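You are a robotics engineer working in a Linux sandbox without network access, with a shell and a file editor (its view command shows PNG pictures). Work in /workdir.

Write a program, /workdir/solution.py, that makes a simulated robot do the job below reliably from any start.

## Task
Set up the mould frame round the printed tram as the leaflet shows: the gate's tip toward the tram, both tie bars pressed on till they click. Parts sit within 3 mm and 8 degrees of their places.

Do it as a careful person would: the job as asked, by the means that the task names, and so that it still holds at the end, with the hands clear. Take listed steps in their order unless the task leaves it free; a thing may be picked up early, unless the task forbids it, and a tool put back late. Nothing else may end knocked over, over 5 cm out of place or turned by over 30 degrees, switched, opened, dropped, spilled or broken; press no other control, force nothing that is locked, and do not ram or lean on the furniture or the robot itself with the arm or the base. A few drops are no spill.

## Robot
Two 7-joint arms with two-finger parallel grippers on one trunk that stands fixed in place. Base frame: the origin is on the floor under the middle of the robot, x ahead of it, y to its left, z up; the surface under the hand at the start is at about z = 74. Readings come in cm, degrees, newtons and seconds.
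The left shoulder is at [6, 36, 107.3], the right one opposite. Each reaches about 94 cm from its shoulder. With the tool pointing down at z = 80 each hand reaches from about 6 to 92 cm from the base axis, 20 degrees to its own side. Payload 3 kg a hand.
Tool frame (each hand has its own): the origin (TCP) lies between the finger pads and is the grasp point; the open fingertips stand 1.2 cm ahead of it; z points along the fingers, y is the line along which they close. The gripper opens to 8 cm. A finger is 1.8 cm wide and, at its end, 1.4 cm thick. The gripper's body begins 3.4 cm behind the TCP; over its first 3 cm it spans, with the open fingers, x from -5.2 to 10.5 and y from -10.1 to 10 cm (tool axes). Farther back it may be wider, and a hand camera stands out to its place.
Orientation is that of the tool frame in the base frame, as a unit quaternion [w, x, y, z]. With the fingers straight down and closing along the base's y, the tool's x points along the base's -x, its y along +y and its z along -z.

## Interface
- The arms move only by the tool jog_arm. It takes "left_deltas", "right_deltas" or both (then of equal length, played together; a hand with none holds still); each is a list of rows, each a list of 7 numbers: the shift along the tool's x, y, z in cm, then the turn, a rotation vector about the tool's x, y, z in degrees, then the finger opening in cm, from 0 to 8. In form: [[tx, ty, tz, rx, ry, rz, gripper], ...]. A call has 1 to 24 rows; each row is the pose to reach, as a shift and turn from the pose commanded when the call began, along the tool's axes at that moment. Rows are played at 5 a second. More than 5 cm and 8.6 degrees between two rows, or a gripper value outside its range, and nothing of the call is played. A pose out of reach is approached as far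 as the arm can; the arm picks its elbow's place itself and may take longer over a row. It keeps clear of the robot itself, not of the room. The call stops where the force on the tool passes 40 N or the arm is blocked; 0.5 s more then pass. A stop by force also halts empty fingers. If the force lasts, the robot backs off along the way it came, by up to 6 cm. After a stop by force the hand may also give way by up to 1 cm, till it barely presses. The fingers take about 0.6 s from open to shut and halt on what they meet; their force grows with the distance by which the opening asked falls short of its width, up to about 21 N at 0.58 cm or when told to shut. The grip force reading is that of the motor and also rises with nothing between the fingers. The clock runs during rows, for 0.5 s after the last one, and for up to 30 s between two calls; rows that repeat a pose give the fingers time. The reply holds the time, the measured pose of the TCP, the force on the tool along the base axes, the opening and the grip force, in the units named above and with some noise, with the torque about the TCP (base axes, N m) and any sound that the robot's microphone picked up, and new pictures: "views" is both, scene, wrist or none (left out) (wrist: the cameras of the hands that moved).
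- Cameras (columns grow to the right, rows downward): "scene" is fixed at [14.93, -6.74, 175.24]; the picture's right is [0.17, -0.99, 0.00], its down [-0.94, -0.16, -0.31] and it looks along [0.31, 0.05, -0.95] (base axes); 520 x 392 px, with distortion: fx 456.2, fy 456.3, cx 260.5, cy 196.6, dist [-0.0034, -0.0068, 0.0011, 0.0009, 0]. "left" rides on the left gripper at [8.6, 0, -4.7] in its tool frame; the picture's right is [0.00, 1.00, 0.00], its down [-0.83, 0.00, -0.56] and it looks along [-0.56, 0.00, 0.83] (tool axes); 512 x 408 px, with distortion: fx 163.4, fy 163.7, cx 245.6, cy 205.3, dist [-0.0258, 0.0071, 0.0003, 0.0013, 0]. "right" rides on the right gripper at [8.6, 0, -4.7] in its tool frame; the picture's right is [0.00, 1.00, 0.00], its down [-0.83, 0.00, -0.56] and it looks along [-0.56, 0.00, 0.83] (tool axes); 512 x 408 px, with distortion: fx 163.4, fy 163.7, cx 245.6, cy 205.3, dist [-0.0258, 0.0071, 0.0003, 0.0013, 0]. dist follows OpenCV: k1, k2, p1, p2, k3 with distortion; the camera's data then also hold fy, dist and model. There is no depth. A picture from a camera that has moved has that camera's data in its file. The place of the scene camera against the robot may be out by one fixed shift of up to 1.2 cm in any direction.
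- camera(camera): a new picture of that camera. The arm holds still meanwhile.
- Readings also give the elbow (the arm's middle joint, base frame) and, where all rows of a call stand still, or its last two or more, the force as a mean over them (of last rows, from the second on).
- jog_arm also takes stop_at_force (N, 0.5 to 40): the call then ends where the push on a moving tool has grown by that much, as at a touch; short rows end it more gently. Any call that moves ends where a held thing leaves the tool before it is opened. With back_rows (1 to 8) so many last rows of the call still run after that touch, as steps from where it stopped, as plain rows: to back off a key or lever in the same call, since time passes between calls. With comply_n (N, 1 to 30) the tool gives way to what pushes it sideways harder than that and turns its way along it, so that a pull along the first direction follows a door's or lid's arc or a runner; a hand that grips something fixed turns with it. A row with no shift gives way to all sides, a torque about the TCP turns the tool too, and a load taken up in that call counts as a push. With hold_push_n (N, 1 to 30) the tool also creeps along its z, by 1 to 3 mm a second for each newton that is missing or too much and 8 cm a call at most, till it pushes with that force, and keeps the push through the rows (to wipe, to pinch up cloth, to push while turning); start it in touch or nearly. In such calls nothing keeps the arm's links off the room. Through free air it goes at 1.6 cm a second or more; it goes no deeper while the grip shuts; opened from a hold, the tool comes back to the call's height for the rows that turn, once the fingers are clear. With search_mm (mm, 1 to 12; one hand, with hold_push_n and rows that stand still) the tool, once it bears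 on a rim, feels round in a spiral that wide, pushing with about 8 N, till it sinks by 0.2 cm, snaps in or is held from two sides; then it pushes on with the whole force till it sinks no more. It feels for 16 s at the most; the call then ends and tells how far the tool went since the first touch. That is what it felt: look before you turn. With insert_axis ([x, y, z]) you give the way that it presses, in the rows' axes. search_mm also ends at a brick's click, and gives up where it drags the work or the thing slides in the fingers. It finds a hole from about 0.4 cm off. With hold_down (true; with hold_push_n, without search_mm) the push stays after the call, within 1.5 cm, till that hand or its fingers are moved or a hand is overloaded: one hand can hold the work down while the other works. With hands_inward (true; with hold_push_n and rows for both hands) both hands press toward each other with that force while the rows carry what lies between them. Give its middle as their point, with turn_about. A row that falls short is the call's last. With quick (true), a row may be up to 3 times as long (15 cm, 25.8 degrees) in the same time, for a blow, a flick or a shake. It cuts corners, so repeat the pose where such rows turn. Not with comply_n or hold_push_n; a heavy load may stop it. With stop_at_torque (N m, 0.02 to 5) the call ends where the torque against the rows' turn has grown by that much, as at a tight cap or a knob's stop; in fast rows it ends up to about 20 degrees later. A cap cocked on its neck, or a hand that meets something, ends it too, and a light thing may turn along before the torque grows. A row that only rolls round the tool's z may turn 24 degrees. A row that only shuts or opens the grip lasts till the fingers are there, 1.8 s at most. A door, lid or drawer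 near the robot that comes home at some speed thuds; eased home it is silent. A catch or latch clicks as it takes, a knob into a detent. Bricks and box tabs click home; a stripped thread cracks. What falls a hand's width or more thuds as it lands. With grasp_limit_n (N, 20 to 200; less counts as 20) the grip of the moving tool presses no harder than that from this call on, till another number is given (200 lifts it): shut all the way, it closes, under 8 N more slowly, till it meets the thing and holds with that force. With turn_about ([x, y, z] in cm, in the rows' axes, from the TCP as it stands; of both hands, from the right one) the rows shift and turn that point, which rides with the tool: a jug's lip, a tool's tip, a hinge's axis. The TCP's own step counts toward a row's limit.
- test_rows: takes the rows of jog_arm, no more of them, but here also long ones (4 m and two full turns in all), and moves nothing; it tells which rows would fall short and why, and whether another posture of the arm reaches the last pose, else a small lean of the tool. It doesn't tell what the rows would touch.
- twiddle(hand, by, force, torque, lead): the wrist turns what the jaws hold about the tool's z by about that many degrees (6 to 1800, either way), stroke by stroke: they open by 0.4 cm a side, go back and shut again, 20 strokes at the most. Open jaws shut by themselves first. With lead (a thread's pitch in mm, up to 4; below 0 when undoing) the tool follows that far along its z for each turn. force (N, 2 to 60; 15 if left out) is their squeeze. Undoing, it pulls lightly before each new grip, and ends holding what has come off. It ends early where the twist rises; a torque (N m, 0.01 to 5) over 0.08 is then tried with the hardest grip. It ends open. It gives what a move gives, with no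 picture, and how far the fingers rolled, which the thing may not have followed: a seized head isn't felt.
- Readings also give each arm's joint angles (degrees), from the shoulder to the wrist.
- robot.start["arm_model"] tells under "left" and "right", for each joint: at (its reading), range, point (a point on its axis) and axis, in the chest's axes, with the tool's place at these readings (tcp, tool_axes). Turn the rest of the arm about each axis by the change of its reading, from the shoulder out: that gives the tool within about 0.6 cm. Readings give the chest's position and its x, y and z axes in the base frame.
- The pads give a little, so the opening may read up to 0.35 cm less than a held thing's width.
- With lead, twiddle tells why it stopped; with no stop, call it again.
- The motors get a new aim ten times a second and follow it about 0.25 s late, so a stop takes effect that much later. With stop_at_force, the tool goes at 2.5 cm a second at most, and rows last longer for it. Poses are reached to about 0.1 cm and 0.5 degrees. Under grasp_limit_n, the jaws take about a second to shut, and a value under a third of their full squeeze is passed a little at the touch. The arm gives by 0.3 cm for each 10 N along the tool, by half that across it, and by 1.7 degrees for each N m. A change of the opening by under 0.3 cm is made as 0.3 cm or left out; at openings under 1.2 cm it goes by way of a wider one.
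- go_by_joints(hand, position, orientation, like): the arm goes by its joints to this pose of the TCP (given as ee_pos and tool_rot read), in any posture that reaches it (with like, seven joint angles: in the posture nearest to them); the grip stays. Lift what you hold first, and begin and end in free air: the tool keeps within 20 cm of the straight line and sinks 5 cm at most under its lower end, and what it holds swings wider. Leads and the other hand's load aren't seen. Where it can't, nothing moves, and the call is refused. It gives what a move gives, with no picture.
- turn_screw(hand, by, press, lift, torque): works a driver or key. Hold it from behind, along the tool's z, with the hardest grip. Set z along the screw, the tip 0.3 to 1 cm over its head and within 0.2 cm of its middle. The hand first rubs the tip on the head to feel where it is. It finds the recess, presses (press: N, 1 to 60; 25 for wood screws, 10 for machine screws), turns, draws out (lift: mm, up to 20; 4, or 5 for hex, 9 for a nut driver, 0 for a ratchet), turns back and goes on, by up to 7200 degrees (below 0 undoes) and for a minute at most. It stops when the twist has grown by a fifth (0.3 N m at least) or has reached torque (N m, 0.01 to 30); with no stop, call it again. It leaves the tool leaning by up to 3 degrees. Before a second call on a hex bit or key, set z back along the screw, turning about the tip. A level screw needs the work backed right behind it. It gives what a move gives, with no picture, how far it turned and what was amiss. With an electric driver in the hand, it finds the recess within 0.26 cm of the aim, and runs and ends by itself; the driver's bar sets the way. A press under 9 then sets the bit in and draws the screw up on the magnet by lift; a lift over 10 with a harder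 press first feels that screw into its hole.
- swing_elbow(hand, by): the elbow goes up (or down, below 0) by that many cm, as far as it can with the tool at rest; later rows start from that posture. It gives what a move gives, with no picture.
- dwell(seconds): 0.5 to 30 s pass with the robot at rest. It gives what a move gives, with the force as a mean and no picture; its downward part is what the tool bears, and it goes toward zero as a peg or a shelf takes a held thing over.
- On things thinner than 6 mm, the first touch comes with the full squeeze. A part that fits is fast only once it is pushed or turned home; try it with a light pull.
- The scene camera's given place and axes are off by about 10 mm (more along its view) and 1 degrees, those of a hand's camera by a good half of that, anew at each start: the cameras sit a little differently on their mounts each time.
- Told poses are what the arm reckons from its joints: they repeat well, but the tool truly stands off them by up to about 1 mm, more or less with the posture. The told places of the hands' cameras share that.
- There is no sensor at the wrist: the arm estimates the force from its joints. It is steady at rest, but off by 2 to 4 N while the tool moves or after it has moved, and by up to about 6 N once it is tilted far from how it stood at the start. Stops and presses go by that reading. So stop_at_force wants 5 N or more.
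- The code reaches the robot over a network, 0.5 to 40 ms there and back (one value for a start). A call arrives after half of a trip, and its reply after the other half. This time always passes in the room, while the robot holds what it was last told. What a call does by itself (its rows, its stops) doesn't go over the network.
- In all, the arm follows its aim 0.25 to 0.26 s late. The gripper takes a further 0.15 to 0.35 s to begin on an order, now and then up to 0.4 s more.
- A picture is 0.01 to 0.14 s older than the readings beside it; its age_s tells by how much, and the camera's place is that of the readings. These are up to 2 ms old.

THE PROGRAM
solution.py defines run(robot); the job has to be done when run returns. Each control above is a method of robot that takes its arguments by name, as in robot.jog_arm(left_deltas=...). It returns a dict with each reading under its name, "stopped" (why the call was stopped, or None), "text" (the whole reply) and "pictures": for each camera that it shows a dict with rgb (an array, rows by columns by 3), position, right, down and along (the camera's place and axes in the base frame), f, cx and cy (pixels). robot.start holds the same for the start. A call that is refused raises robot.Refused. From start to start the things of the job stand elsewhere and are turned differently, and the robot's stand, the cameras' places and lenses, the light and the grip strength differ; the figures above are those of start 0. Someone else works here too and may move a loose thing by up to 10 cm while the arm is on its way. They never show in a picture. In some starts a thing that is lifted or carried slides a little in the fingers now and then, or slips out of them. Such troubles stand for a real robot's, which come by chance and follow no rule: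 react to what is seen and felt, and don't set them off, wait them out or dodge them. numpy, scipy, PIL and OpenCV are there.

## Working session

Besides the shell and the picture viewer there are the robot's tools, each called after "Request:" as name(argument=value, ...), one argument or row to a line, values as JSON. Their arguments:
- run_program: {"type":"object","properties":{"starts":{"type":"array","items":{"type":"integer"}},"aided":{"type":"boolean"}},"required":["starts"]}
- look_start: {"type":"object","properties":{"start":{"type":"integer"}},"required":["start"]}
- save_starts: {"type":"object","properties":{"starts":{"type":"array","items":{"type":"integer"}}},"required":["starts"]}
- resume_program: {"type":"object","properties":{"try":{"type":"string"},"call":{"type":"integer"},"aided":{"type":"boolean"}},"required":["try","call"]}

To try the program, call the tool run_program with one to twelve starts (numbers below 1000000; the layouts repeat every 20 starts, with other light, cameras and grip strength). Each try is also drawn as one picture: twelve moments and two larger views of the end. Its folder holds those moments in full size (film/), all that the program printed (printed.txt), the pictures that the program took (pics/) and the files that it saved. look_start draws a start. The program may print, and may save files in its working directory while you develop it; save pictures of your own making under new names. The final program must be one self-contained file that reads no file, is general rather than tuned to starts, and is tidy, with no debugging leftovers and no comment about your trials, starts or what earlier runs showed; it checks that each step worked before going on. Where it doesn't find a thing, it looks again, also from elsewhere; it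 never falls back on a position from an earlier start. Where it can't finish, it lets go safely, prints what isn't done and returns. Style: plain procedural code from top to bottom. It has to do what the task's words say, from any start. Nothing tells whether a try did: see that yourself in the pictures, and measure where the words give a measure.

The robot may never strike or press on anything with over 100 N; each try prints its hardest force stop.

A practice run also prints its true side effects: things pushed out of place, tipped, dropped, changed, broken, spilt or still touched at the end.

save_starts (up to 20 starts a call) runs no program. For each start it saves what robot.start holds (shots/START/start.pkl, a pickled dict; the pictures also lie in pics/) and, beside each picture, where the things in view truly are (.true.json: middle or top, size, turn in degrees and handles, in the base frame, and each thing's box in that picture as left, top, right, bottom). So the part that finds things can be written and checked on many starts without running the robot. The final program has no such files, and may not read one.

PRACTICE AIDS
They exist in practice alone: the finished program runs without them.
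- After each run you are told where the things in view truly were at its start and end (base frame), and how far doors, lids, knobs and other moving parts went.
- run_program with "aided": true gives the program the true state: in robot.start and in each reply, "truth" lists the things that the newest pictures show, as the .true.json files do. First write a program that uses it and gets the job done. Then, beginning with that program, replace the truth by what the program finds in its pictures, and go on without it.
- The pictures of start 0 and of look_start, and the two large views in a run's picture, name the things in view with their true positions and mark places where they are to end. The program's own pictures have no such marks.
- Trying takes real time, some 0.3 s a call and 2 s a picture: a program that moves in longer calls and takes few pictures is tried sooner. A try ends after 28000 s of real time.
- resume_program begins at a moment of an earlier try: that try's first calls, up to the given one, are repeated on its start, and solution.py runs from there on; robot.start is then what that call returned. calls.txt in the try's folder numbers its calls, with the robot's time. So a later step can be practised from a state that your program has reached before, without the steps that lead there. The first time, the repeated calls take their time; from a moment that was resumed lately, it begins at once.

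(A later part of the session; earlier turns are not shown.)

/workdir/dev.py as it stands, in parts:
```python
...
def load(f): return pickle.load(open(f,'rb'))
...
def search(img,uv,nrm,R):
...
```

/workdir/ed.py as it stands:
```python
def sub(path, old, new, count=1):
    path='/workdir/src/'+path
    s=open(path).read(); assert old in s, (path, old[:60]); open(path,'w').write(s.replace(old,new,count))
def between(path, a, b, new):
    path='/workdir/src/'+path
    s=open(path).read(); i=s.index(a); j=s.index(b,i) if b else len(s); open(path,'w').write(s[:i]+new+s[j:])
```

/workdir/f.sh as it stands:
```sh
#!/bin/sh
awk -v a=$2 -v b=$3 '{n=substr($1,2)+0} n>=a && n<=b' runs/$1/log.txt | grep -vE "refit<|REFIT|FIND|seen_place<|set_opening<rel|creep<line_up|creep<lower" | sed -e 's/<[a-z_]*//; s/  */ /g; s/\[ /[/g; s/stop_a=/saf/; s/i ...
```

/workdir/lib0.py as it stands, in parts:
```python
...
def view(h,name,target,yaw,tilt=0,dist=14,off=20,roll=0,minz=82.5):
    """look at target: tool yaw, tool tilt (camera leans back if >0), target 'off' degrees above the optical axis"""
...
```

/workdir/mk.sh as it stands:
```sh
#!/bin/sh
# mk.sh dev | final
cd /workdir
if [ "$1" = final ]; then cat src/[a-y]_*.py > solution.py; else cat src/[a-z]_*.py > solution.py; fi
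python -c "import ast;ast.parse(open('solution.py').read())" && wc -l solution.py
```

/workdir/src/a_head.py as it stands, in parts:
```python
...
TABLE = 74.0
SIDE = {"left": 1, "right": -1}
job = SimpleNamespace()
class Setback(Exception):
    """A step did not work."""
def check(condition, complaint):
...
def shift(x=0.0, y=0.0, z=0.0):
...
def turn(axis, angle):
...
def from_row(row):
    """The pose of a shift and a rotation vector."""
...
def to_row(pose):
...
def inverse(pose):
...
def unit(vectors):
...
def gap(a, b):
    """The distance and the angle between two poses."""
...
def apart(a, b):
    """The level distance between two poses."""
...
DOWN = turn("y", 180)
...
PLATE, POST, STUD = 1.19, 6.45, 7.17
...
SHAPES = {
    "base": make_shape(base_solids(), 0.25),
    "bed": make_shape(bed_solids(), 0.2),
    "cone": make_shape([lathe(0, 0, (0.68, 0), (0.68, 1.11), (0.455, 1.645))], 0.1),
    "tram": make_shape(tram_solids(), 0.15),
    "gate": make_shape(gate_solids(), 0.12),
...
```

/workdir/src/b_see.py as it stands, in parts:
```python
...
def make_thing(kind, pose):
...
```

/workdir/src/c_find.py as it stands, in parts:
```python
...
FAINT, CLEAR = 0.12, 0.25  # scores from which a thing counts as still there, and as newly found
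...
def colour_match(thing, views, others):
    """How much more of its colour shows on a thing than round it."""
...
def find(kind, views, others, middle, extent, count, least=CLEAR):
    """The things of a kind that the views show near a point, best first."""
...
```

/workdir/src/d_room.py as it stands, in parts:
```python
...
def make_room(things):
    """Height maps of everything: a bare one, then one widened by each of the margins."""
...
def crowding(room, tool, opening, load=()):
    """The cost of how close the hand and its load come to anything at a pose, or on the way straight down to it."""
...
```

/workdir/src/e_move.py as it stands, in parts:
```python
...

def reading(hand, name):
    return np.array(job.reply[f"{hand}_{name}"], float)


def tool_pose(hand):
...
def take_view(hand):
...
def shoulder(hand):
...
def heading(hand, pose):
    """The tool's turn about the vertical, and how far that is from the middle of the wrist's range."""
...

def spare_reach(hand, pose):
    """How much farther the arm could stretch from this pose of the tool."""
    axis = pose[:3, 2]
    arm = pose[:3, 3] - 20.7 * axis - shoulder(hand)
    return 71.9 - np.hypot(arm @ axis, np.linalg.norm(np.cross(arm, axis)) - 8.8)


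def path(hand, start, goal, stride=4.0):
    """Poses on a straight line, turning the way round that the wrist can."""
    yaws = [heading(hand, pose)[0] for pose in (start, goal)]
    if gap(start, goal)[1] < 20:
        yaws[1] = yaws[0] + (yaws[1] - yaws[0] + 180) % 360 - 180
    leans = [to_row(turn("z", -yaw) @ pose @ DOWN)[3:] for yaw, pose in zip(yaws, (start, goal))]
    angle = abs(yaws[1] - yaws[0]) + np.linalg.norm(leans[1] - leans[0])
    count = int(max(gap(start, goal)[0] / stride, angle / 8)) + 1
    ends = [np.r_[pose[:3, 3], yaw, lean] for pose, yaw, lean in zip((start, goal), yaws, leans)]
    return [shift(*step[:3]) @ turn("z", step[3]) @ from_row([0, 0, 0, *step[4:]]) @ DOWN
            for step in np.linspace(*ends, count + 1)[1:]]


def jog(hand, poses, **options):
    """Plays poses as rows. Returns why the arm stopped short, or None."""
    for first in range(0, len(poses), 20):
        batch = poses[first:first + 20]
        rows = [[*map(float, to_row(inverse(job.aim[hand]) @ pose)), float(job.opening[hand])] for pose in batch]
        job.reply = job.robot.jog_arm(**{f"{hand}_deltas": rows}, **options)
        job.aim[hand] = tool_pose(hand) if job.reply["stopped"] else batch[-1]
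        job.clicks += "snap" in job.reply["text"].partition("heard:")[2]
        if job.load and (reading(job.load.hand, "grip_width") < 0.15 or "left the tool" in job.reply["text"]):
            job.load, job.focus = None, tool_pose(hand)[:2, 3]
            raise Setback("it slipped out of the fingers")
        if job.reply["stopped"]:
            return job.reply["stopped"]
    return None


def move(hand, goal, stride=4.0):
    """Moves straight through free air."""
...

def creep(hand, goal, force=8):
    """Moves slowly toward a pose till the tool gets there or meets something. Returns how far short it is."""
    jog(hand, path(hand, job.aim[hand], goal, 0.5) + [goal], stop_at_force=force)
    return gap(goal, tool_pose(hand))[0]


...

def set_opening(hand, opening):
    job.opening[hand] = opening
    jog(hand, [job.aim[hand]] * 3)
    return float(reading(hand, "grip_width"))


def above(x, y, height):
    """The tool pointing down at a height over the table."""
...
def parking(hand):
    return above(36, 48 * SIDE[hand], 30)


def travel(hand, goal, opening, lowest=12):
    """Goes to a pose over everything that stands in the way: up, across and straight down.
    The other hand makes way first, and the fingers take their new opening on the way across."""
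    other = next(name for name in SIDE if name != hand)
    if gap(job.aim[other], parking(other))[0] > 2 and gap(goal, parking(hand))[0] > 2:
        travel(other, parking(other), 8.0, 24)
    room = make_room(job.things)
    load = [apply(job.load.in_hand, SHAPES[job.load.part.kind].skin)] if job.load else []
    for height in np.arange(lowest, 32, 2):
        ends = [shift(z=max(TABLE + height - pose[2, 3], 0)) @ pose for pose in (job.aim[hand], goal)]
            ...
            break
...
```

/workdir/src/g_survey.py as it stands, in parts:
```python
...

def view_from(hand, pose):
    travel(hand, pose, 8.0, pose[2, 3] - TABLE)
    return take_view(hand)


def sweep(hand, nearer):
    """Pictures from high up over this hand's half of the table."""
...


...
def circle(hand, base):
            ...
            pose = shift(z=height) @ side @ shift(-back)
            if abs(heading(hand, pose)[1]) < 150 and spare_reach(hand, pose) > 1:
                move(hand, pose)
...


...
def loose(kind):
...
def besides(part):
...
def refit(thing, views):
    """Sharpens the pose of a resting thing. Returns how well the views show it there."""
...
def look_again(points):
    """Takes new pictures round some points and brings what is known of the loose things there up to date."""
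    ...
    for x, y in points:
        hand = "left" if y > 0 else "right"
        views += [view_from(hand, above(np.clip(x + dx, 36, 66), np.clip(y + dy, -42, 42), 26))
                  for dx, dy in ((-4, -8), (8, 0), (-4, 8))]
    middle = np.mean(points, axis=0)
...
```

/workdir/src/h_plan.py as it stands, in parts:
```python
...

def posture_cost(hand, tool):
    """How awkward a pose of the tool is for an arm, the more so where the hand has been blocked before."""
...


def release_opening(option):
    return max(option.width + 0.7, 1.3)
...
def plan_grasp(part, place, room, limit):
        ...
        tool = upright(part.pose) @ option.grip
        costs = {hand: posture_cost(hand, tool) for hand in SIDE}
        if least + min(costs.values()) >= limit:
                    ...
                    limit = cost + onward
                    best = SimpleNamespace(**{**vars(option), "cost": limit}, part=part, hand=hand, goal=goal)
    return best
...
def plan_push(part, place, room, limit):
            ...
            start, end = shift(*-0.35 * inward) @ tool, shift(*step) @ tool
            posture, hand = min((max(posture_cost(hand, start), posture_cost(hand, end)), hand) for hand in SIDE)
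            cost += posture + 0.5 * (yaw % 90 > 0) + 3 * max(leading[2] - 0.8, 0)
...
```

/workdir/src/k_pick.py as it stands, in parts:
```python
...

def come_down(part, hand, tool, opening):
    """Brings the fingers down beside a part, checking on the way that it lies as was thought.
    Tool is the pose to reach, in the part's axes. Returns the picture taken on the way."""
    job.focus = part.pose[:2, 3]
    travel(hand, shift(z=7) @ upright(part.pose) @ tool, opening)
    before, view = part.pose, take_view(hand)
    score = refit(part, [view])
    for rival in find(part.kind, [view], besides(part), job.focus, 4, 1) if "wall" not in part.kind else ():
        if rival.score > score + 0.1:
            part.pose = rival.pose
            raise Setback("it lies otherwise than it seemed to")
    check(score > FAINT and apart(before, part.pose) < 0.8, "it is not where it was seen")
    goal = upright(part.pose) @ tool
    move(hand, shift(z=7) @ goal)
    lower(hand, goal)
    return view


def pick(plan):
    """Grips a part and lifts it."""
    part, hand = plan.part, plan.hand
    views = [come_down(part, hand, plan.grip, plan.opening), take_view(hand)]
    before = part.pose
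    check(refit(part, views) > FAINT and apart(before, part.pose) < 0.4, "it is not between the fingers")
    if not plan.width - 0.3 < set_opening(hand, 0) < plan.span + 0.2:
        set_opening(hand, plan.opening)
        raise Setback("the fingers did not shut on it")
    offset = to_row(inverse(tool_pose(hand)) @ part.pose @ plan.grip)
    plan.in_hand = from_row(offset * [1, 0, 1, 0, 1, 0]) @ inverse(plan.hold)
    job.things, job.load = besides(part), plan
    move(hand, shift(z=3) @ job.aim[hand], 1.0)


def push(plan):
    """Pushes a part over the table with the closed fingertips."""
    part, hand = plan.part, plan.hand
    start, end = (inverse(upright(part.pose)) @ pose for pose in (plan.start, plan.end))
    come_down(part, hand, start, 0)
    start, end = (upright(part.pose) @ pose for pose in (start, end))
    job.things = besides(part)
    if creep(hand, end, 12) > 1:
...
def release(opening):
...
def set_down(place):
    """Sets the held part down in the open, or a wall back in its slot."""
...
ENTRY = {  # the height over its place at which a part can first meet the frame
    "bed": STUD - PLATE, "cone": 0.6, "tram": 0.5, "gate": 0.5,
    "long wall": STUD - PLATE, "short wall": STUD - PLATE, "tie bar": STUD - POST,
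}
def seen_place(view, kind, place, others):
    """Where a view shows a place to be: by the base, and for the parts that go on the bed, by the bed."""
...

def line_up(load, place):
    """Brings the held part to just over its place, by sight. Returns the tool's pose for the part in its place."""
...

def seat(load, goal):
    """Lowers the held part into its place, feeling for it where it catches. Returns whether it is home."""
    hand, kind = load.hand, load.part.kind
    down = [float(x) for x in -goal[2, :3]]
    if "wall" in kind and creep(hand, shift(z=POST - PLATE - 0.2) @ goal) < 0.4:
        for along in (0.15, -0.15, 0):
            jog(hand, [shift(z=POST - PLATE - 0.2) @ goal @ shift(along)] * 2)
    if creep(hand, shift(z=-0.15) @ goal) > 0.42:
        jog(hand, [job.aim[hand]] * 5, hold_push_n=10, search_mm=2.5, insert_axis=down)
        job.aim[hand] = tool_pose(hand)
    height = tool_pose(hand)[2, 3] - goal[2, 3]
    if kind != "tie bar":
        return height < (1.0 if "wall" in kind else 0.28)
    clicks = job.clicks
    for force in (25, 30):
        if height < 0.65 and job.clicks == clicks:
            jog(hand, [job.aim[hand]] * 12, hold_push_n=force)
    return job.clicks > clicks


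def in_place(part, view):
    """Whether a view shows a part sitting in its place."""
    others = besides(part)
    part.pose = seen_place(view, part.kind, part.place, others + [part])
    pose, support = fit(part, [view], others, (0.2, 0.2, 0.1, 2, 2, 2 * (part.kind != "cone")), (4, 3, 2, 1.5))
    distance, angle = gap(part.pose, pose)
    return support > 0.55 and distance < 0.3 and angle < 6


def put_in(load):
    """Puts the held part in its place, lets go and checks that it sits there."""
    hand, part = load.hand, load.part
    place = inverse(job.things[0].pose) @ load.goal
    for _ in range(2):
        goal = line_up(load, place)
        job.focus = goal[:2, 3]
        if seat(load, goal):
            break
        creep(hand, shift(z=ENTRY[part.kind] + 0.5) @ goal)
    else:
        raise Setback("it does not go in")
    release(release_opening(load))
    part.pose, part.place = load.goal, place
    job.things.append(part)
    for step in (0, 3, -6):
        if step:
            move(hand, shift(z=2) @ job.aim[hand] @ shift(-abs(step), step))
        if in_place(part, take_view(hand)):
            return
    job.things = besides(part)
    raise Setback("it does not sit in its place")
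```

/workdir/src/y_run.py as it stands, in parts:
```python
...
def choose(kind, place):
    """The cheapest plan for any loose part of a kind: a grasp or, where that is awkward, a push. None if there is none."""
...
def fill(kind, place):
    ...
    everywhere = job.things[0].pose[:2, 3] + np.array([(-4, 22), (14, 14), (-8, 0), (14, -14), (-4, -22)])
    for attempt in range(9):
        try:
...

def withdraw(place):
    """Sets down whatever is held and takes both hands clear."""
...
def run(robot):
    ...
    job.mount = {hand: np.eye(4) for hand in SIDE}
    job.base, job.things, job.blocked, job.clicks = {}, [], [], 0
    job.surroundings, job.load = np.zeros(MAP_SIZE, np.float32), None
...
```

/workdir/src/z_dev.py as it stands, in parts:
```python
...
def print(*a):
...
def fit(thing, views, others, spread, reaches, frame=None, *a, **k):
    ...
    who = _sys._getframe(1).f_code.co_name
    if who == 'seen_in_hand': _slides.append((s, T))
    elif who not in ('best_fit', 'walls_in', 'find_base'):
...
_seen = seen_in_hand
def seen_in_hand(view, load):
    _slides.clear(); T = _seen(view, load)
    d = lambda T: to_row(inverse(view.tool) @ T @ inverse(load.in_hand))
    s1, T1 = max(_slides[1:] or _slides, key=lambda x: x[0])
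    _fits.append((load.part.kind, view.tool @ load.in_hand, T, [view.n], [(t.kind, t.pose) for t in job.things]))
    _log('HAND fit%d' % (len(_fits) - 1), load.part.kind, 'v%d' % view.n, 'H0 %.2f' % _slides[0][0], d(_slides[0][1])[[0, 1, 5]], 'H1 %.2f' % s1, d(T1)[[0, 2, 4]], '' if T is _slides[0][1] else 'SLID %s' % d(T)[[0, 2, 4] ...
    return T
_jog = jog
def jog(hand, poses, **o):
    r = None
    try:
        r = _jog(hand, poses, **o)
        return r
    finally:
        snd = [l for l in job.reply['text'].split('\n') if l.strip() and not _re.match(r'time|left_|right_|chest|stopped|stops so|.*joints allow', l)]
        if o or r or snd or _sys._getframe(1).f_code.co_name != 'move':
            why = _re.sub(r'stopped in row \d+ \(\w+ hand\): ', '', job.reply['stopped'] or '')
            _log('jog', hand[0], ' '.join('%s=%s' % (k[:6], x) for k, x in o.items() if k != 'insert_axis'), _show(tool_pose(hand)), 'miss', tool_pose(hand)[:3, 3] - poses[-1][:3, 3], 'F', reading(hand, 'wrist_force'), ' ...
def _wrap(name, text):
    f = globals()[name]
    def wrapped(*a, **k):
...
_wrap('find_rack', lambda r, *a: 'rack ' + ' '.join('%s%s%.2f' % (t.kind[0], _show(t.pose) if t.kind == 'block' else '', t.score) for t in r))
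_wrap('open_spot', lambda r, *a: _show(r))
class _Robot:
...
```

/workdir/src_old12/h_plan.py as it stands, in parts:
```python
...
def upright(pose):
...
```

View /workdir/v/a.png

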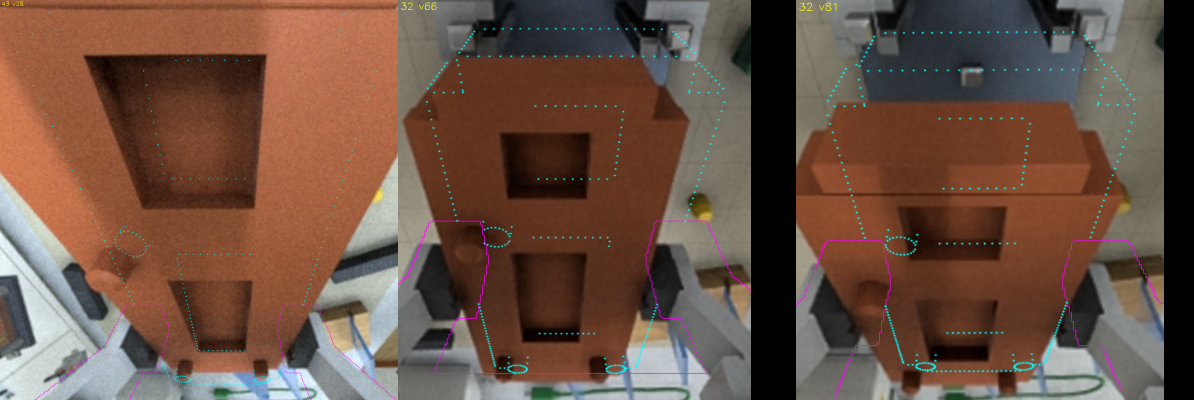

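```bash
cd /workdir; cp -r src src_old15; python - <<'E'
from ed import *
# ---- moving
between('e_move.py','def spare_reach','def path','''def arm_shape(hand, pose):
    """For a pose of the tool: the distance from shoulder to wrist, and the wrist's bend with the elbow up."""
    axis = pose[:3, 2]
    arm = pose[:3, 3] - HAND * axis - shoulder(hand)
    along, across = arm @ axis, np.linalg.norm(np.cross(arm, axis)) - WRIST_OFFSET
    span = np.hypot(along, across)
    cosine = (span ** 2 + FOREARM ** 2 - UPPER_ARM ** 2) / (2 * span * FOREARM)
    return span, np.degrees(np.arctan2(across, along) - np.arccos(np.clip(cosine, -1, 1))) - 12


def posture_cost(hand, tool):
    """How awkward it is for an arm to bring the tool straight down to a pose."""
    roll, over = abs(heading(hand, tool)[1]), -SIDE[hand] * tool[1, 3]
    span, bend = arm_shape(hand, tool)
    spare, fold = UPPER_ARM + FOREARM - span, min(span, arm_shape(hand, shift(z=9) @ tool)[0])
    if roll > 162 or spare < 0.8 or over > 38 or fold < 19.5 or bend < -20:
        return np.inf
    excess = np.maximum([roll - 130, 5 - spare, over + 5, over - 20, 23 - fold, -3 - bend], 0)
    return 0.002 * roll + excess @ [0.03, 0.15, 0.01, 0.1, 0.4, 0.1]


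''')
sub('e_move.py','''def reading(hand, name):''','''UPPER_ARM, FOREARM, WRIST_OFFSET, HAND = 32.66, 39.28, 8.8, 20.7
NATURAL_POSTURE = [0, 0, 0, 135, 0, 45, 0]


def reading(hand, name):''')
between('e_move.py','def creep','def set_opening','''def creep(hand, goal, force=8, stride=0.5):
    """Moves slowly toward a pose till the tool gets there or meets something. Returns how far short it is."""
    for _ in range(3):
        stopped = jog(hand, path(hand, job.aim[hand], goal, stride) + [goal], stop_at_force=force)
        short = gap(goal, tool_pose(hand))[0]
        if stopped or short < 0.3:
            break
        job.aim[hand] = tool_pose(hand)
    return short


def lower(hand, goal):
    """Creeps down to a pose that should be free."""
    check(creep(hand, goal) < 0.25, "the hand met something on its way down")


''')
sub('e_move.py','above(36, 48 * SIDE[hand], 30)','above(32, 60 * SIDE[hand], 36)')
open('src/e_move.py','a').write('''def untangle(hand):
    """Brings an arm whose shoulder or wrist has wound itself up back to its natural posture."""
    if abs(reading(hand, "joint angles")[[0, 2, 4]]).max() < 75:
        return
    ready = above(46, 28 * SIDE[hand], 36)
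    try:
        travel(hand, ready, 8.0, 36)
    except Setback:
        check(tool_pose(hand)[2, 3] > TABLE + 24, "the arm cannot get clear")
    job.reply = job.robot.go_by_joints(hand=hand, position=ready[:3, 3].tolist(), orientation=[0, 0, 1, 0],
                                       like=NATURAL_POSTURE)
    job.aim[hand] = tool_pose(hand)


''')
s=open('src/e_move.py').read(); i=s.index('def untangle'); print(repr(s[i-60:i+10]))
# ---- survey
sub('g_survey.py','''if abs(heading(hand, pose)[1]) < 150 and spare_reach(hand, pose) > 1:''','''if abs(heading(hand, pose)[1]) < 150 and posture_cost(hand, pose) < np.inf:''')
sub('g_survey.py','''def sweep(hand, nearer):''','''def side_views(hand, thing):
    """Pictures of a thing from the sides, best first, for as long as more are wanted."""
    room, poses = make_room(job.things), []
    for angle, back, height in itertools.product((90, -90, 60, -60, 120, -120), (5, 0), (14, 20)):
        pose = shift(*thing.pose[:2, 3], TABLE + height) @ turn("z", angle) @ shift(back)
        pose[:3, :3] = (upright(thing.pose) @ turn("z", angle) @ DOWN)[:3, :3]
        poses.append(pose)


def sweep(hand, nearer):''')
between('g_survey.py','def side_views','def sweep','''def side_view(hand, thing, angles=(90, -90, 60, -60, 120, -120)):
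    """A picture of a thing from across its length, which shows its ends and its height."""
    room, options = make_room(job.things), []
    for angle, back, height in itertools.product(angles, (5, 0), (14, 20)):
        pose = upright(thing.pose) @ turn("z", angle) @ shift(-back) @ DOWN
        pose[2, 3] = TABLE + height
        cost = 0.02 * abs(abs(angle) - 90) - 0.1 * back + 0.1 * height + 0.003 * gap(job.aim[hand], pose)[1]
        options.append((cost + posture_cost(hand, pose) + crowding(room, shift(z=-1) @ pose, 8), pose))
    cost, pose = min(options, key=lambda option: option[0])
    check(cost < np.inf, "it cannot be seen from the side")
    return view_from(hand, pose)


''')
# ---- planning
between('h_plan.py','def posture_cost','def release_opening','''def reach_cost(hand, tool):
    """How awkward a pose of the tool is for an arm, the more so where it has failed before."""
    return posture_cost(hand, tool) + 3 * sum(apart(tool, pose) < 1.2 and gap(tool, pose)[1] < 13 for pose in job.failed)


''')
s=open('src/h_plan.py').read()
s=s.replace('costs = {hand: posture_cost(hand, tool)','costs = {hand: reach_cost(hand, tool)').replace('max(posture_cost(hand, start), posture_cost(hand, end))','max(reach_cost(hand, start), posture_cost(hand, end))')
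s=s.replace('part=part, hand=hand, goal=goal)','part=part, hand=hand, start=tool, goal=goal)')
open('src/h_plan.py','w').write(s)
# ---- picking
between('k_pick.py','def come_down','def release','''def come_down(part, hand, tool, opening):
    """Brings the fingers down beside a part, checking on the way that it lies as was thought.
    Tool is the pose to reach, in the part's axes. Returns the pictures taken on the way."""
    job.focus = part.pose[:2, 3]
    views = [side_view(hand, part)] if "wall" in part.kind else []
    travel(hand, shift(z=7) @ upright(part.pose) @ tool, opening)
    before, views = part.pose, views + [take_view(hand)]
    score = refit(part, views)
    for rival in find(part.kind, views, besides(part), job.focus, 4, 1) if "wall" not in part.kind else ():
        if rival.score > score + 0.1:
            part.pose = rival.pose
            raise Setback("it lies otherwise than it seemed to")
    check(score > FAINT and apart(before, part.pose) < 0.8, "it is not where it was seen")
    goal = upright(part.pose) @ tool
    move(hand, shift(z=7) @ goal)
    lower(hand, goal)
    return views


def pick(plan):
    """Grips a part and lifts it."""
    part, hand = plan.part, plan.hand
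    views = come_down(part, hand, plan.grip, plan.opening) + [take_view(hand)]
    before = part.pose
    check(refit(part, views) > FAINT and apart(before, part.pose) < 0.4, "it is not between the fingers")
    if not plan.width - 0.3 < set_opening(hand, 0) < plan.span + 0.2:
        set_opening(hand, plan.opening)
        raise Setback("the fingers did not shut on it")
    offset = to_row(inverse(tool_pose(hand)) @ part.pose @ plan.grip)
    plan.in_hand = from_row(offset * [1, 0, 1, 0, 1, 0]) @ inverse(plan.hold)
    job.things, job.load = besides(part), plan
    move(hand, shift(z=3) @ job.aim[hand], 1.0)


def push(plan):
    """Pushes a part over the table with the closed fingertips."""
    part, hand = plan.part, plan.hand
    start, end = (inverse(upright(part.pose)) @ pose for pose in (plan.start, plan.end))
    come_down(part, hand, start, 0)
    start, end = (upright(part.pose) @ pose for pose in (start, end))
    job.things = besides(part)
    short = creep(hand, end, 12)
    creep(hand, shift(*0.5 * unit(start[:3, 3] - end[:3, 3])) @ job.aim[hand])
    check(short < 1, "it does not slide")


''')
between('k_pick.py','def seen_in_hand','def line_up','''def seen_in_hand(view, load):
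    """Where a view shows the held part to be, which may have slid down between the fingers."""
    def judged(drop, spread):
        trial = make_thing(load.part.kind, shift(z=-drop) @ expected)
        trial.pose, score = fit(trial, [view], job.things, spread, (4, 3, 2, 1.5), view.tool)
        if "wall" not in trial.kind:
            score *= np.sqrt(max(colour_match(trial, [view], job.things), 0))
        return trial.pose, score

    expected = view.tool @ load.in_hand
    best, merit = judged(0, (0.04, 0.05, 0.05, 0.2, 0.3, 0.4))
    merit = max(merit + 0.05, 0.4)
    for drop in (0.25, 0.5, 0.75):
        pose, score = judged(drop, (0.005, 0.05, 0.3, 0.2, 0.1, 0.4))
        if score > merit and expected[2, 3] - pose[2, 3] > 0.1:
            best, merit = pose, score
    return best


''')
between('k_pick.py','def seat','def in_place','''def seat(load, goal):
    """Lowers the held part till it bears on something, feeling for its place where it catches early."""
    hand, wall = load.hand, "wall" in load.part.kind
    if wall and creep(hand, shift(z=POST - PLATE - 0.2) @ goal) < 0.4:
        for along in (0.15, -0.15, 0):
            jog(hand, [shift(z=POST - PLATE - 0.2) @ goal @ shift(along)] * 2)
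    if creep(hand, shift(z=-0.15) @ goal) > 0.42:
        jog(hand, [job.aim[hand]] * 5, hold_push_n=10, search_mm=2.5, insert_axis=(-goal[2, :3]).tolist())
        job.aim[hand] = tool_pose(hand)
    elif not job.reply["stopped"]:
        creep(hand, shift(z=-1.3) @ goal, 6, 0.15)
    height = tool_pose(hand)[2, 3] - goal[2, 3]
    if not -1 < height < (0.9 if wall else 0.3):
        creep(hand, shift(z=ENTRY[load.part.kind] + 0.5) @ goal)
        raise Setback("it does not go in")


def press_home(hand, part):
    """Presses on the middle of a tie bar with the closed fingertips. Returns whether it clicked."""
    top = part.pose @ shift(z=SHAPES[part.kind].high[2] + 1.2)
    tool = min((top @ turn("z", angle) @ DOWN for angle in (0, 180)), key=lambda pose: gap(pose, job.aim[hand])[1])
    job.opening[hand] = 0
    move(hand, shift(z=3) @ tool)
    creep(hand, shift(z=-0.2) @ tool)
    for force in (25, 30):
        if not job.clicked:
            jog(hand, [job.aim[hand]] * 12, hold_push_n=force)
    job.aim[hand] = tool_pose(hand)
    move(hand, shift(z=7) @ tool, 2.0)
    return job.clicked


''')
between('k_pick.py','def in_place',None,'''def in_place(part, view):
    """Whether a view shows a part sitting in its place."""
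    others = besides(part)
    part.pose = seen_place(view, part.kind, part.place, others + [part])
    pose, support = fit(part, [view], others, (0.2, 0.2, 0.1, 2, 2, 2 * (part.kind != "cone")), (4, 3, 2, 1.5))
    distance, angle = gap(part.pose, pose)
    return support > 0.55 and distance < 0.3 and angle < 6


def put_in(load):
    """Puts the held part in its place, lets go and checks that it sits there."""
    hand, part = load.hand, load.part
    place = inverse(job.things[0].pose) @ load.goal
    goal = line_up(load, place)
    job.focus, job.clicked = goal[:2, 3], False
    seat(load, goal)
    part.pose = goal @ load.in_hand
    release(release_opening(load))
    part.place = place
    job.things.append(part)
    if part.kind == "tie bar":
        seated = job.clicked or press_home(hand, part)
    else:
        seated = "wall" not in part.kind and in_place(part, take_view(hand)) or any(
            in_place(part, side_view(hand, part, angles)) for angles in ((90, 60, 120, -90), (-90, -60, -120, 45)))
    if not seated:
        job.things = besides(part)
        raise Setback("it does not sit in its place")


''')
sub('e_move.py','''job.clicks += "snap" in''','''job.clicked |= "snap" in''')
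sub('y_run.py','job.base, job.things, job.blocked, job.clicks = {}, [], [], 0','job.base, job.things, job.failed, job.clicked = {}, [], [], False')
between('y_run.py','    for attempt in range(9):','def withdraw','''    for attempt in range(10):
        plan = None
        try:
            if job.load:
                set_down(place)
            if attempt:
                look_again(np.array([job.focus]))
            if not loose(kind) or attempt == 4:
                look_again(everywhere)
            check(loose(kind), "it is not to be seen")
            job.focus = loose(kind)[0].pose[:2, 3]
            plan = choose(kind, place)
            check(plan, "there is no room for the hand beside it")
            untangle(plan.hand)
            if hasattr(plan, "end"):
                push(plan)
                continue
            pick(plan)
            if plan.goal is not None:
                put_in(plan)
                return True
        except (Setback, job.robot.Refused) as setback:
            print(f"{kind}: {setback}")
            job.failed += [plan.start] if plan else []
    return False


''')
sub('g_survey.py','''def view_from(hand, pose):
''','''def view_from(hand, pose):
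''')
sub('g_survey.py','''        hand = "left" if y > 0 else "right"
''','''        hand = "left" if y > 0 else "right"
        untangle(hand)
''')
sub('z_dev.py',"if who == 'seen_in_hand'","if who == 'judged'")
sub('z_dev.py',"_wrap('open_spot'","_wrap('untangle', lambda r, h: '%s %s' % (h[0], reading(h, 'joint angles').round()))\n_wrap('open_spot'")
E
tail -5 src/e_move.py | cat -A | tail -4; grep -n "spare_reach\|blocked\|clicks" src/*.py; ./mk.sh dev
```

```text
'if gap(ends[1], goal)[0] > 0.01:\n        move(hand, goal)\n\n\ndef untang'
                                       like=NATURAL_POSTURE)$
    job.aim[hand] = tool_pose(hand)$
$
$
1485 solution.py
```

```bash
cd /workdir; python - <<'E'
from ed import *
sub('e_move.py','np.arange(lowest, 32, 2)','np.arange(lowest, max(lowest + 1, 32), 2)')
sub('k_pick.py','''    tool = min((top @ turn("z", angle) @ DOWN for angle in (0, 180)), key=lambda pose: gap(pose, job.aim[hand])[1])
''','''    tool = min((top @ turn("z", angle) @ DOWN for angle in (0, 180)),
               key=lambda pose: posture_cost(hand, pose) + 0.01 * gap(pose, job.aim[hand])[1])
''')
E
./mk.sh dev
```

```text
1486 solution.py
```

Request:
run_program(
  starts=[67,68,58,59,75,62],
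  aided=true,
)

```text
start 67: the program ran to its end; ended at 772 s after 539 calls; force stops 0; side effects: none; picture: runs/017_start67/film.png
truly, at the start (base frame, cm): parting bed middle [60.2, -18.4, 75.1], turned 55.0 degrees; printed tram middle [39.9, -11.7, 75.1], turned 98.0 degrees; pouring gate middle [34.6, -36.0, 74.9], turned -53.0 degrees; locating cone middle [39.5, 9.3, 74.8], turned 107.0 degrees; locating cone middle [35.8, -0.3, 74.8], turned 83.0 degrees; locating cone middle [47.5, -24.8, 74.8], turned 146.0 degrees; long mould wall middle [58.1, 22.6, 77.3], turned -69.0 degrees; long mould wall middle [53.8, 20.9, 77.3], turned -69.0 degrees; short mould wall middle [49.5, 19.2, 77.3], turned -69.0 degrees; short mould wall middle [45.2, 17.6, 77.3], turned -69.0 degrees; tie bar middle [58.6, 3.8, 74.6], turned 172.0 degrees; tie bar middle [29.6, 8.3, 74.6], turned -167.0 degrees; green plug middle [50.2, 35.7, 74.7], turned -90.0 degrees; green plug middle [50.2, 42.3, 74.7], turned -90.0 degrees; slotted block middle [51.7, 20.1, 74.9], turned -69.0 degrees; green lead middle [38.6, 39.0, 74.3]
truly, at the end (base frame, cm): parting bed middle [47.8, -5.0, 76.3], turned -90.0 degrees; printed tram middle [47.8, -4.5, 77.4], turned -90.0 degrees; pouring gate middle [47.8, -9.1, 77.2], turned -90.0 degrees; locating cone middle [49.7, -7.8, 77.6], turned 97.0 degrees; locating cone middle [49.6, -0.4, 77.6], turned 54.0 degrees; long mould wall middle [44.6, -5.0, 77.7], turned -90.0 degrees; long mould wall middle [51.0, -5.0, 77.7], turned -90.0 degrees; short mould wall middle [47.8, 2.2, 77.7], turned 0.0 degrees; short mould wall middle [47.8, -12.2, 77.7], turned 180.0 degrees; tie bar middle [47.8, 2.2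, 81.1], turned -90.0 degrees; tie bar middle [47.8, -12.2, 81.1], turned 90.0 degrees; filter fan middle [39.8, -47.0, 75.0], turned -78.0 degrees; filter chassis middle [46.8, -62.0, 75.0], turned -90.0 degrees; dust filter middle [46.8, -40.5, 75.0], turned 90.0 degrees; filter housing middle [56.8, -46.5, 76.0], turned -95.0 degrees
gate: the arm fell short of its aim
gate: it is not where it was seen
The mould frame is set up.

start 68: the program ran to its end; ended at 614 s after 402 calls; force stops 1, the hardest at 40 N; side effects: none; picture: runs/017_start68/film.png
truly, at the start (base frame, cm): parting bed middle [58.0, -17.6, 75.1], turned 89.0 degrees; printed tram middle [41.2, -16.7, 75.1], turned 74.0 degrees; pouring gate middle [29.5, -6.2, 74.9], turned -87.0 degrees; locating cone middle [41.3, 2.8, 74.8], turned -39.0 degrees; locating cone middle [28.7, -0.7, 74.8], turned -62.0 degrees; locating cone middle [29.9, -15.8, 74.8], turned -132.0 degrees; long mould wall middle [60.8, 26.6, 77.3], turned -68.0 degrees; long mould wall middle [56.5, 25.0, 77.3], turned -69.0 degrees; short mould wall middle [52.3, 23.3, 77.3], turned -69.0 degrees; short mould wall middle [48.0, 21.6, 77.3], turned -69.0 degrees; tie bar middle [33.8, 0.8, 74.6], turned 169.0 degrees; tie bar middle [34.6, 33.5, 74.6], turned -43.0 degrees; slotted block middle [54.4, 24.1, 74.9], turned -69.0 degrees; green plug middle [50.2, 40.7, 74.7], turned -90.0 degrees; green lead middle [38.6, 44.0, 74.3]; dust filter middle [46.8, -35.5, 75.0], turned 90.0 degrees
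truly, at the end (base frame, cm): parting bed middle [47.8, 0.0, 76.3], turned -90.0 degrees; printed tram middle [47.8, 0.7, 77.4], turned 90.0 degrees; pouring gate middle [47.8, -4.0, 77.2], turned -90.0 degrees; locating cone middle [49.7, -2.7, 77.6], turned -125.0 degrees; locating cone middle [46.0, 4.7, 77.6], turned -88.0 degrees; locating cone middle [49.6, 4.7, 77.6], turned 18.0 degrees; long mould wall middle [44.7, 0.1, 77.7], turned -90.0 degrees; long mould wall middle [50.9, 0.0, 77.7], turned -90.0 degrees; short mould wall middle [47.8, 7.3, 77.7], turned 0.0 degrees; short mould wall middle [47.8, -7.2, 77.7], turned -180.0 degrees; tie bar middle [47.8, -7.2, 81.1], turned 90.0 degrees; tie bar middle [47.8, 7.2, 81.1], turned 90.0 degrees; yellow lead middle [38.6, 59.0, 74.3]; filter chassis middle [46.8, -57.0, 75.0], turned -90.0 degrees; green lead middle [38.6, 44.0, 74.3]; yellow plug middle [50.2, 55.7, 74.7], turned -90.0 degrees
bed: it slipped out of the fingers
The mould frame is set up.

start 58: the program ran to its end; ended at 586 s after 401 calls; force stops 0; side effects: none; picture: runs/017_start58/film.png
truly, at the start (base frame, cm): parting bed middle [66.5, -14.8, 75.1], turned -93.0 degrees; printed tram middle [49.4, -21.6, 75.1], turned -141.0 degrees; pouring gate middle [58.9, -27.6, 74.9], turned 52.0 degrees; locating cone middle [43.7, 0.3, 74.8], turned 91.0 degrees; locating cone middle [51.8, 12.4, 74.8], turned 64.0 degrees; locating cone middle [49.6, 1.3, 74.8], turned -176.0 degrees; long mould wall middle [69.4, 20.9, 77.3], turned -125.0 degrees; long mould wall middle [65.6, 23.6, 77.3], turned -125.0 degrees; short mould wall middle [61.8, 26.2, 77.3], turned -125.0 degrees; short mould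 wall middle [58.1, 28.8, 77.3], turned -125.0 degrees; tie bar middle [43.1, 10.7, 74.6], turned -37.0 degrees; tie bar middle [65.4, 8.5, 74.6], turned -153.0 degrees; green lead middle [48.6, 44.0, 74.3]; dust filter middle [56.8, -35.5, 75.0], turned 90.0 degrees; green plug middle [60.2, 40.7, 74.7], turned -90.0 degrees; slotted block middle [63.7, 24.9, 74.9], turned -125.0 degrees
truly, at the end (base frame, cm): parting bed middle [57.8, 0.0, 76.3], turned -90.0 degrees; printed tram middle [57.8, 0.6, 77.4], turned -90.0 degrees; pouring gate middle [57.7, -4.1, 77.2], turned -90.0 degrees; locating cone middle [59.6, -2.8, 77.6], turned 85.0 degrees; locating cone middle [59.6, 4.6, 77.6], turned -132.0 degrees; long mould wall middle [60.9, 0.0, 77.7], turned -90.0 degrees; long mould wall middle [54.7, 0.0, 77.7], turned 90.0 degrees; short mould wall middle [57.8, 7.2, 77.7], turned -180.0 degrees; short mould wall middle [57.8, -7.2, 77.7], turned 180.0 degrees; tie bar middle [57.8, -7.2, 81.1], turned 90.0 degrees; tie bar middle [57.8, 7.2, 81.1], turned -90.0 degrees; filter fan middle [49.8, -42.0, 75.0], turned -78.0 degrees; filter chassis middle [56.8, -57.0, 75.0], turned -90.0 degrees
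The mould frame is set up.

start 59: the program ran to its end; ended at 537 s after 371 calls; force stops 0; side effects: none; picture: runs/017_start59/film.png
truly, at the start (base frame, cm): parting bed middle [65.3, -10.5, 75.1], turned 97.0 degrees; printed tram middle [64.0, 4.4, 75.1], turned 57.0 degrees; pouring gate middle [35.8, -8.7, 74.9], turned -54.0 degrees; locating cone middle [40.5, -5.7, 74.8], turned -106.0 degrees; locating cone middle [56.9, -13.1, 74.8], turned -81.0 degrees; locating cone middle [39.5, -1.4, 74.8], turned 36.0 degrees; long mould wall middle [51.8, 25.7, 77.3], turned -126.0 degrees; long mould wall middle [48.1, 28.4, 77.3], turned -126.0 degrees; short mould wall middle [44.4, 31.1, 77.3], turned -126.0 degrees; short mould wall middle [40.7, 33.8, 77.3], turned -126.0 degrees; tie bar middle [63.5, 25.0, 74.6], turned -99.0 degrees; tie bar middle [61.6, 34.0, 74.6], turned 145.0 degrees; slotted block middle [46.2, 29.8, 74.9], turned -126.0 degrees; dust filter middle [51.8, -30.5, 75.0], turned 90.0 degrees; green plug middle [55.2, 45.7, 74.7], turned -90.0 degrees; filter housing middle [61.8, -36.5, 76.0], turned -95.0 degrees
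truly, at the end (base frame, cm): parting bed middle [52.8, 5.0, 76.3], turned -90.0 degrees; printed tram middle [52.8, 5.7, 77.4], turned 90.0 degrees; pouring gate middle [52.8, 1.0, 77.2], turned -90.0 degrees; locating cone middle [54.6, 9.7, 77.6], turned -125.0 degrees; locating cone middle [54.6, 2.2, 77.6], turned 19.0 degrees; long mould wall middle [55.9, 5.0, 77.7], turned -90.0 degrees; long mould wall middle [49.7, 5.1, 77.7], turned -90.0 degrees; short mould wall middle [52.8, 12.2, 77.7], turned 0.0 degrees; short mould wall middle [52.8, -2.2, 77.7], turned -180.0 degrees; tie bar middle [52.8, -2.2, 81.1], turned -90.0 degrees; tie bar middle [52.8, 12.3, 81.1], turned 90.0 degrees; yellow lead middle [43.5, 64.0, 74.3]; green lead middle [43.6, 49.0, 74.3]; filter chassis middle [51.8, -52.0, 75.0], turned -90.0 degrees; yellow plug middle [55.1, 60.7, 74.7], turned -90.0 degrees; green plug middle [55.2, 52.3, 74.7], turned -90.0 degrees
The mould frame is set up.

start 75: the program ran to its end; ended at 595 s after 406 calls; force stops 0; side effects: none; picture: runs/017_start75/film.png
truly, at the start (base frame, cm): parting bed middle [52.4, -24.8, 75.1], turned 94.0 degrees; printed tram middle [48.6, 1.8, 75.1], turned -133.0 degrees; pouring gate middle [47.3, -4.5, 74.9], turned -26.0 degrees; locating cone middle [59.6, 15.8, 74.8], turned 22.0 degrees; locating cone middle [51.8, -9.3, 74.8], turned 158.0 degrees; locating cone middle [41.9, -19.5, 74.8], turned 87.0 degrees; long mould wall middle [66.0, 25.2, 77.3], turned -89.0 degrees; long mould wall middle [61.4, 25.1, 77.3], turned -89.0 degrees; short mould wall middle [56.8, 25.1, 77.3], turned -89.0 degrees; short mould wall middle [52.2, 25.0, 77.3], turned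 -89.0 degrees; tie bar middle [66.9, -4.4, 74.6], turned -3.0 degrees; tie bar middle [47.6, 15.2, 74.6], turned 8.0 degrees; slotted block middle [59.1, 25.1, 74.9], turned -89.0 degrees; green plug middle [60.2, 40.7, 74.7], turned -90.0 degrees; green plug middle [60.2, 47.3, 74.7], turned -90.0 degrees; green lead middle [48.6, 44.0, 74.3]
truly, at the end (base frame, cm): parting bed middle [57.8, 0.0, 76.3], turned -90.0 degrees; printed tram middle [57.8, 0.7, 77.4], turned -90.0 degrees; pouring gate middle [57.8, -4.0, 77.2], turned -90.0 degrees; locating cone middle [59.6, 4.8, 77.6], turned 52.0 degrees; locating cone middle [59.7, -2.8, 77.6], turned 98.0 degrees; locating cone middle [56.0, 4.7, 77.6], turned 112.0 degrees; long mould wall middle [54.7, 0.0, 77.7], turned -90.0 degrees; long mould wall middle [61.0, 0.0, 77.7], turned -90.0 degrees; short mould wall middle [57.8, 7.2, 77.7], turned 0.0 degrees; short mould wall middle [57.8, -7.2, 77.7], turned 0.0 degrees; tie bar middle [57.8, 7.2, 81.1], turned 90.0 degrees; tie bar middle [57.8, -7.2, 81.1], turned 90.0 degrees; filter fan middle [49.8, -42.0, 75.0], turned -78.0 degrees; filter chassis middle [56.8, -57.0, 75.0], turned -90.0 degrees
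The mould frame is set up.

start 62: the program ran to its end; ended at 553 s after 391 calls; force stops 0; side effects: none; picture: runs/017_start62/film.png
truly, at the start (base frame, cm): parting bed middle [76.3, -19.8, 75.1], turned -87.0 degrees; printed tram middle [65.3, -21.3, 75.1], turned 10.0 degrees; pouring gate middle [44.5, -23.1, 74.9], turned 34.0 degrees; locating cone middle [48.8, -3.3, 74.8], turned -118.0 degrees; locating cone middle [52.6, 4.1, 74.8], turned -6.0 degrees; locating cone middle [72.7, 3.9, 74.8], turned -101.0 degrees; long mould wall middle [62.5, 17.2, 77.3], turned -100.0 degrees; long mould wall middle [58.0, 18.0, 77.3], turned -100.0 degrees; short mould wall middle [53.4, 18.8, 77.3], turned -100.0 degrees; short mould wall middle [48.9, 19.6, 77.3], turned -100.0 degrees; tie bar middle [86.9, 16.2, 74.6], turned -119.0 degrees; tie bar middle [71.2, 9.7, 74.6], turned 59.0 degrees; slotted block middle [55.7, 18.4, 74.9], turned -100.0 degrees; green lead middle [53.6, 39.0, 74.3]; green plug middle [65.2, 35.7, 74.7], turned -90.0 degrees; dust filter middle [61.8, -40.5, 75.0], turned 90.0 degrees
truly, at the end (base frame, cm): parting bed middle [62.8, -5.0, 76.3], turned -90.0 degrees; printed tram middle [62.8, -4.4, 77.4], turned -90.0 degrees; pouring gate middle [62.8, -9.1, 77.2], turned -90.0 degrees; locating cone middle [64.6, -0.3, 77.6], turned 58.0 degrees; locating cone middle [64.7, -7.8, 77.6], turned -41.0 degrees; long mould wall middle [59.7, -5.0, 77.7], turned -90.0 degrees; long mould wall middle [66.0, -5.0, 77.7], turned -90.0 degrees; short mould wall middle [62.8, -12.2, 77.7], turned -180.0 degrees; short mould wall middle [62.8, 2.2, 77.7], turned 0.0 degrees; tie bar middle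 [62.8, 2.3, 81.1], turned -90.0 degrees; tie bar middle [62.8, -12.2, 81.1], turned 90.0 degrees; yellow lead middle [53.6, 54.0, 74.3]; red lead middle [53.5, 69.0, 74.3]; filter fan middle [54.8, -47.0, 75.0], turned -78.0 degrees
The mould frame is set up.
```

```bash
cd /workdir; cat > ev.py <<'E'
"""events of runs"""
import sys,glob,re,pickle,numpy as np
for d in sorted(sum([glob.glob('/workdir/runs/%s*'%a) for a in sys.argv[1:]],[])):
    L=open(d+'/log.txt').read().split('\n'); out=[]; kind=''
    for l in L:
        n=l.split(' ')[0]
        m=re.search(r'CHOOSE (\w+)',l)
        if m:
            kind=m.group(1)
            if 'RELAY' in l: out.append(n+' relay '+kind)
            if 'PUSH' in l: out.append(n+' push '+kind)
        if 'PRINT' in l and 'set up' not in l: out.append(n+' '+l.split('PRINT ')[1])
        if 'search=' in l: out.append(n+' search '+kind+('' if 'it sank' in l else '!'))
        if '40 N' in l: out.append(n+' FORCE')
        if 'SLID' in l: out.append(n+' slid '+kind)
        if 'IN_PLACE' in l and 'False' in l: out.append(n+' notseen '+kind)
        if 'thud' in l: out.append(n+' thud')
    _,TR=pickle.load(open(d+'/fits.pkl','rb')); cz=''
    for n in sorted(TR,reverse=True):
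        c=[t['centre'][2] for t in TR[n] if t.get('name')=='locating cone']
        if len(c)==3: cz='cones@v%d/%d %s'%(n,max(TR),c); break
    print(d.split('/')[-1],'DONE' if any('set up' in l for l in L) else 'FAILED',cz,'; '.join(out))
E
python ev.py 017; n=$(grep -m1 FORCE <(python ev.py 017_start68) | grep -o '#[0-9]* FORCE' | tr -dc 0-9); ./f.sh 017_start68 $((n-5)) $((n+2)) | cut -c1-170
```

```text
017_start58 DONE cones@v94/94 [77.6, 77.6, 77.6] #175 relay gate; #217 search gate; #273 search long!; #322 slid short; #358 push tie
017_start59 DONE cones@v85/85 [77.6, 77.6, 77.6] #101 search cone; #245 slid long; #303 slid short; #360 search tie!
017_start62 DONE cones@v90/90 [77.6, 77.6, 77.6] #195 search gate; #301 slid short; #316 relay tie; #380 search tie
017_start67 DONE cones@v129/129 [77.6, 77.6, 77.6] #54 relay bed; #171 relay tram; #234 gate: the arm fell short of its aim; #252 gate: it is not where it was seen; #259 relay gate; #280 relay gate; #462 slid short; #500 search tie
017_start68 DONE cones@v90/90 [77.6, 77.6, 77.6] #66 bed: it slipped out of the fingers; #96 search bed!; #97 FORCE; #146 search cone; #280 search long!; #331 slid short; #385 slid tie; #388 slid tie; #392 search tie
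017_start75 DONE cones@v94/94 [77.6, 77.6, 77.6] #153 relay tram; #319 slid short; #359 push tie
#92 line_up HAND fit26 bed v32 H0 0.89 [-0.02 -0.02 -0.01] H1 0.89 [-0.01 0.04 0.01] 
#95 creep jog r saf8 (47.73 1.52 77.21|-89.7 t0.3) miss [0. 0.03 0.7 ] F [-2.4 1.4 -2.7] w5.68 TOUCH 
#96 seat jog r hold_p=10 search=2.5 (47.71 1.59 76.64|-90.8 t0.8) miss [-0.02 0.07 -0.57] F [0. 1.3 5.3] w5.68 ['the right tool went since the first t
#99 in_place fit29 bed v33 (47.77 -0.01 75.22|-90.3 t0.0) d [-0. -0. 0.03 0.01 -0.04 -0.4 ] s0.88
#99 put_in IN_PLACE bed True 
#99 fill CHOOSE cone (28.65 -0.66 74.00|-4.7 t0.0) right cost 0.2 grip (0.00 0.00 1.35|-60.0 t0.0) open 2.8 
#99 fill UNTANGLE r [17. 26. 24. 125. -20. 32. -32.] 
```

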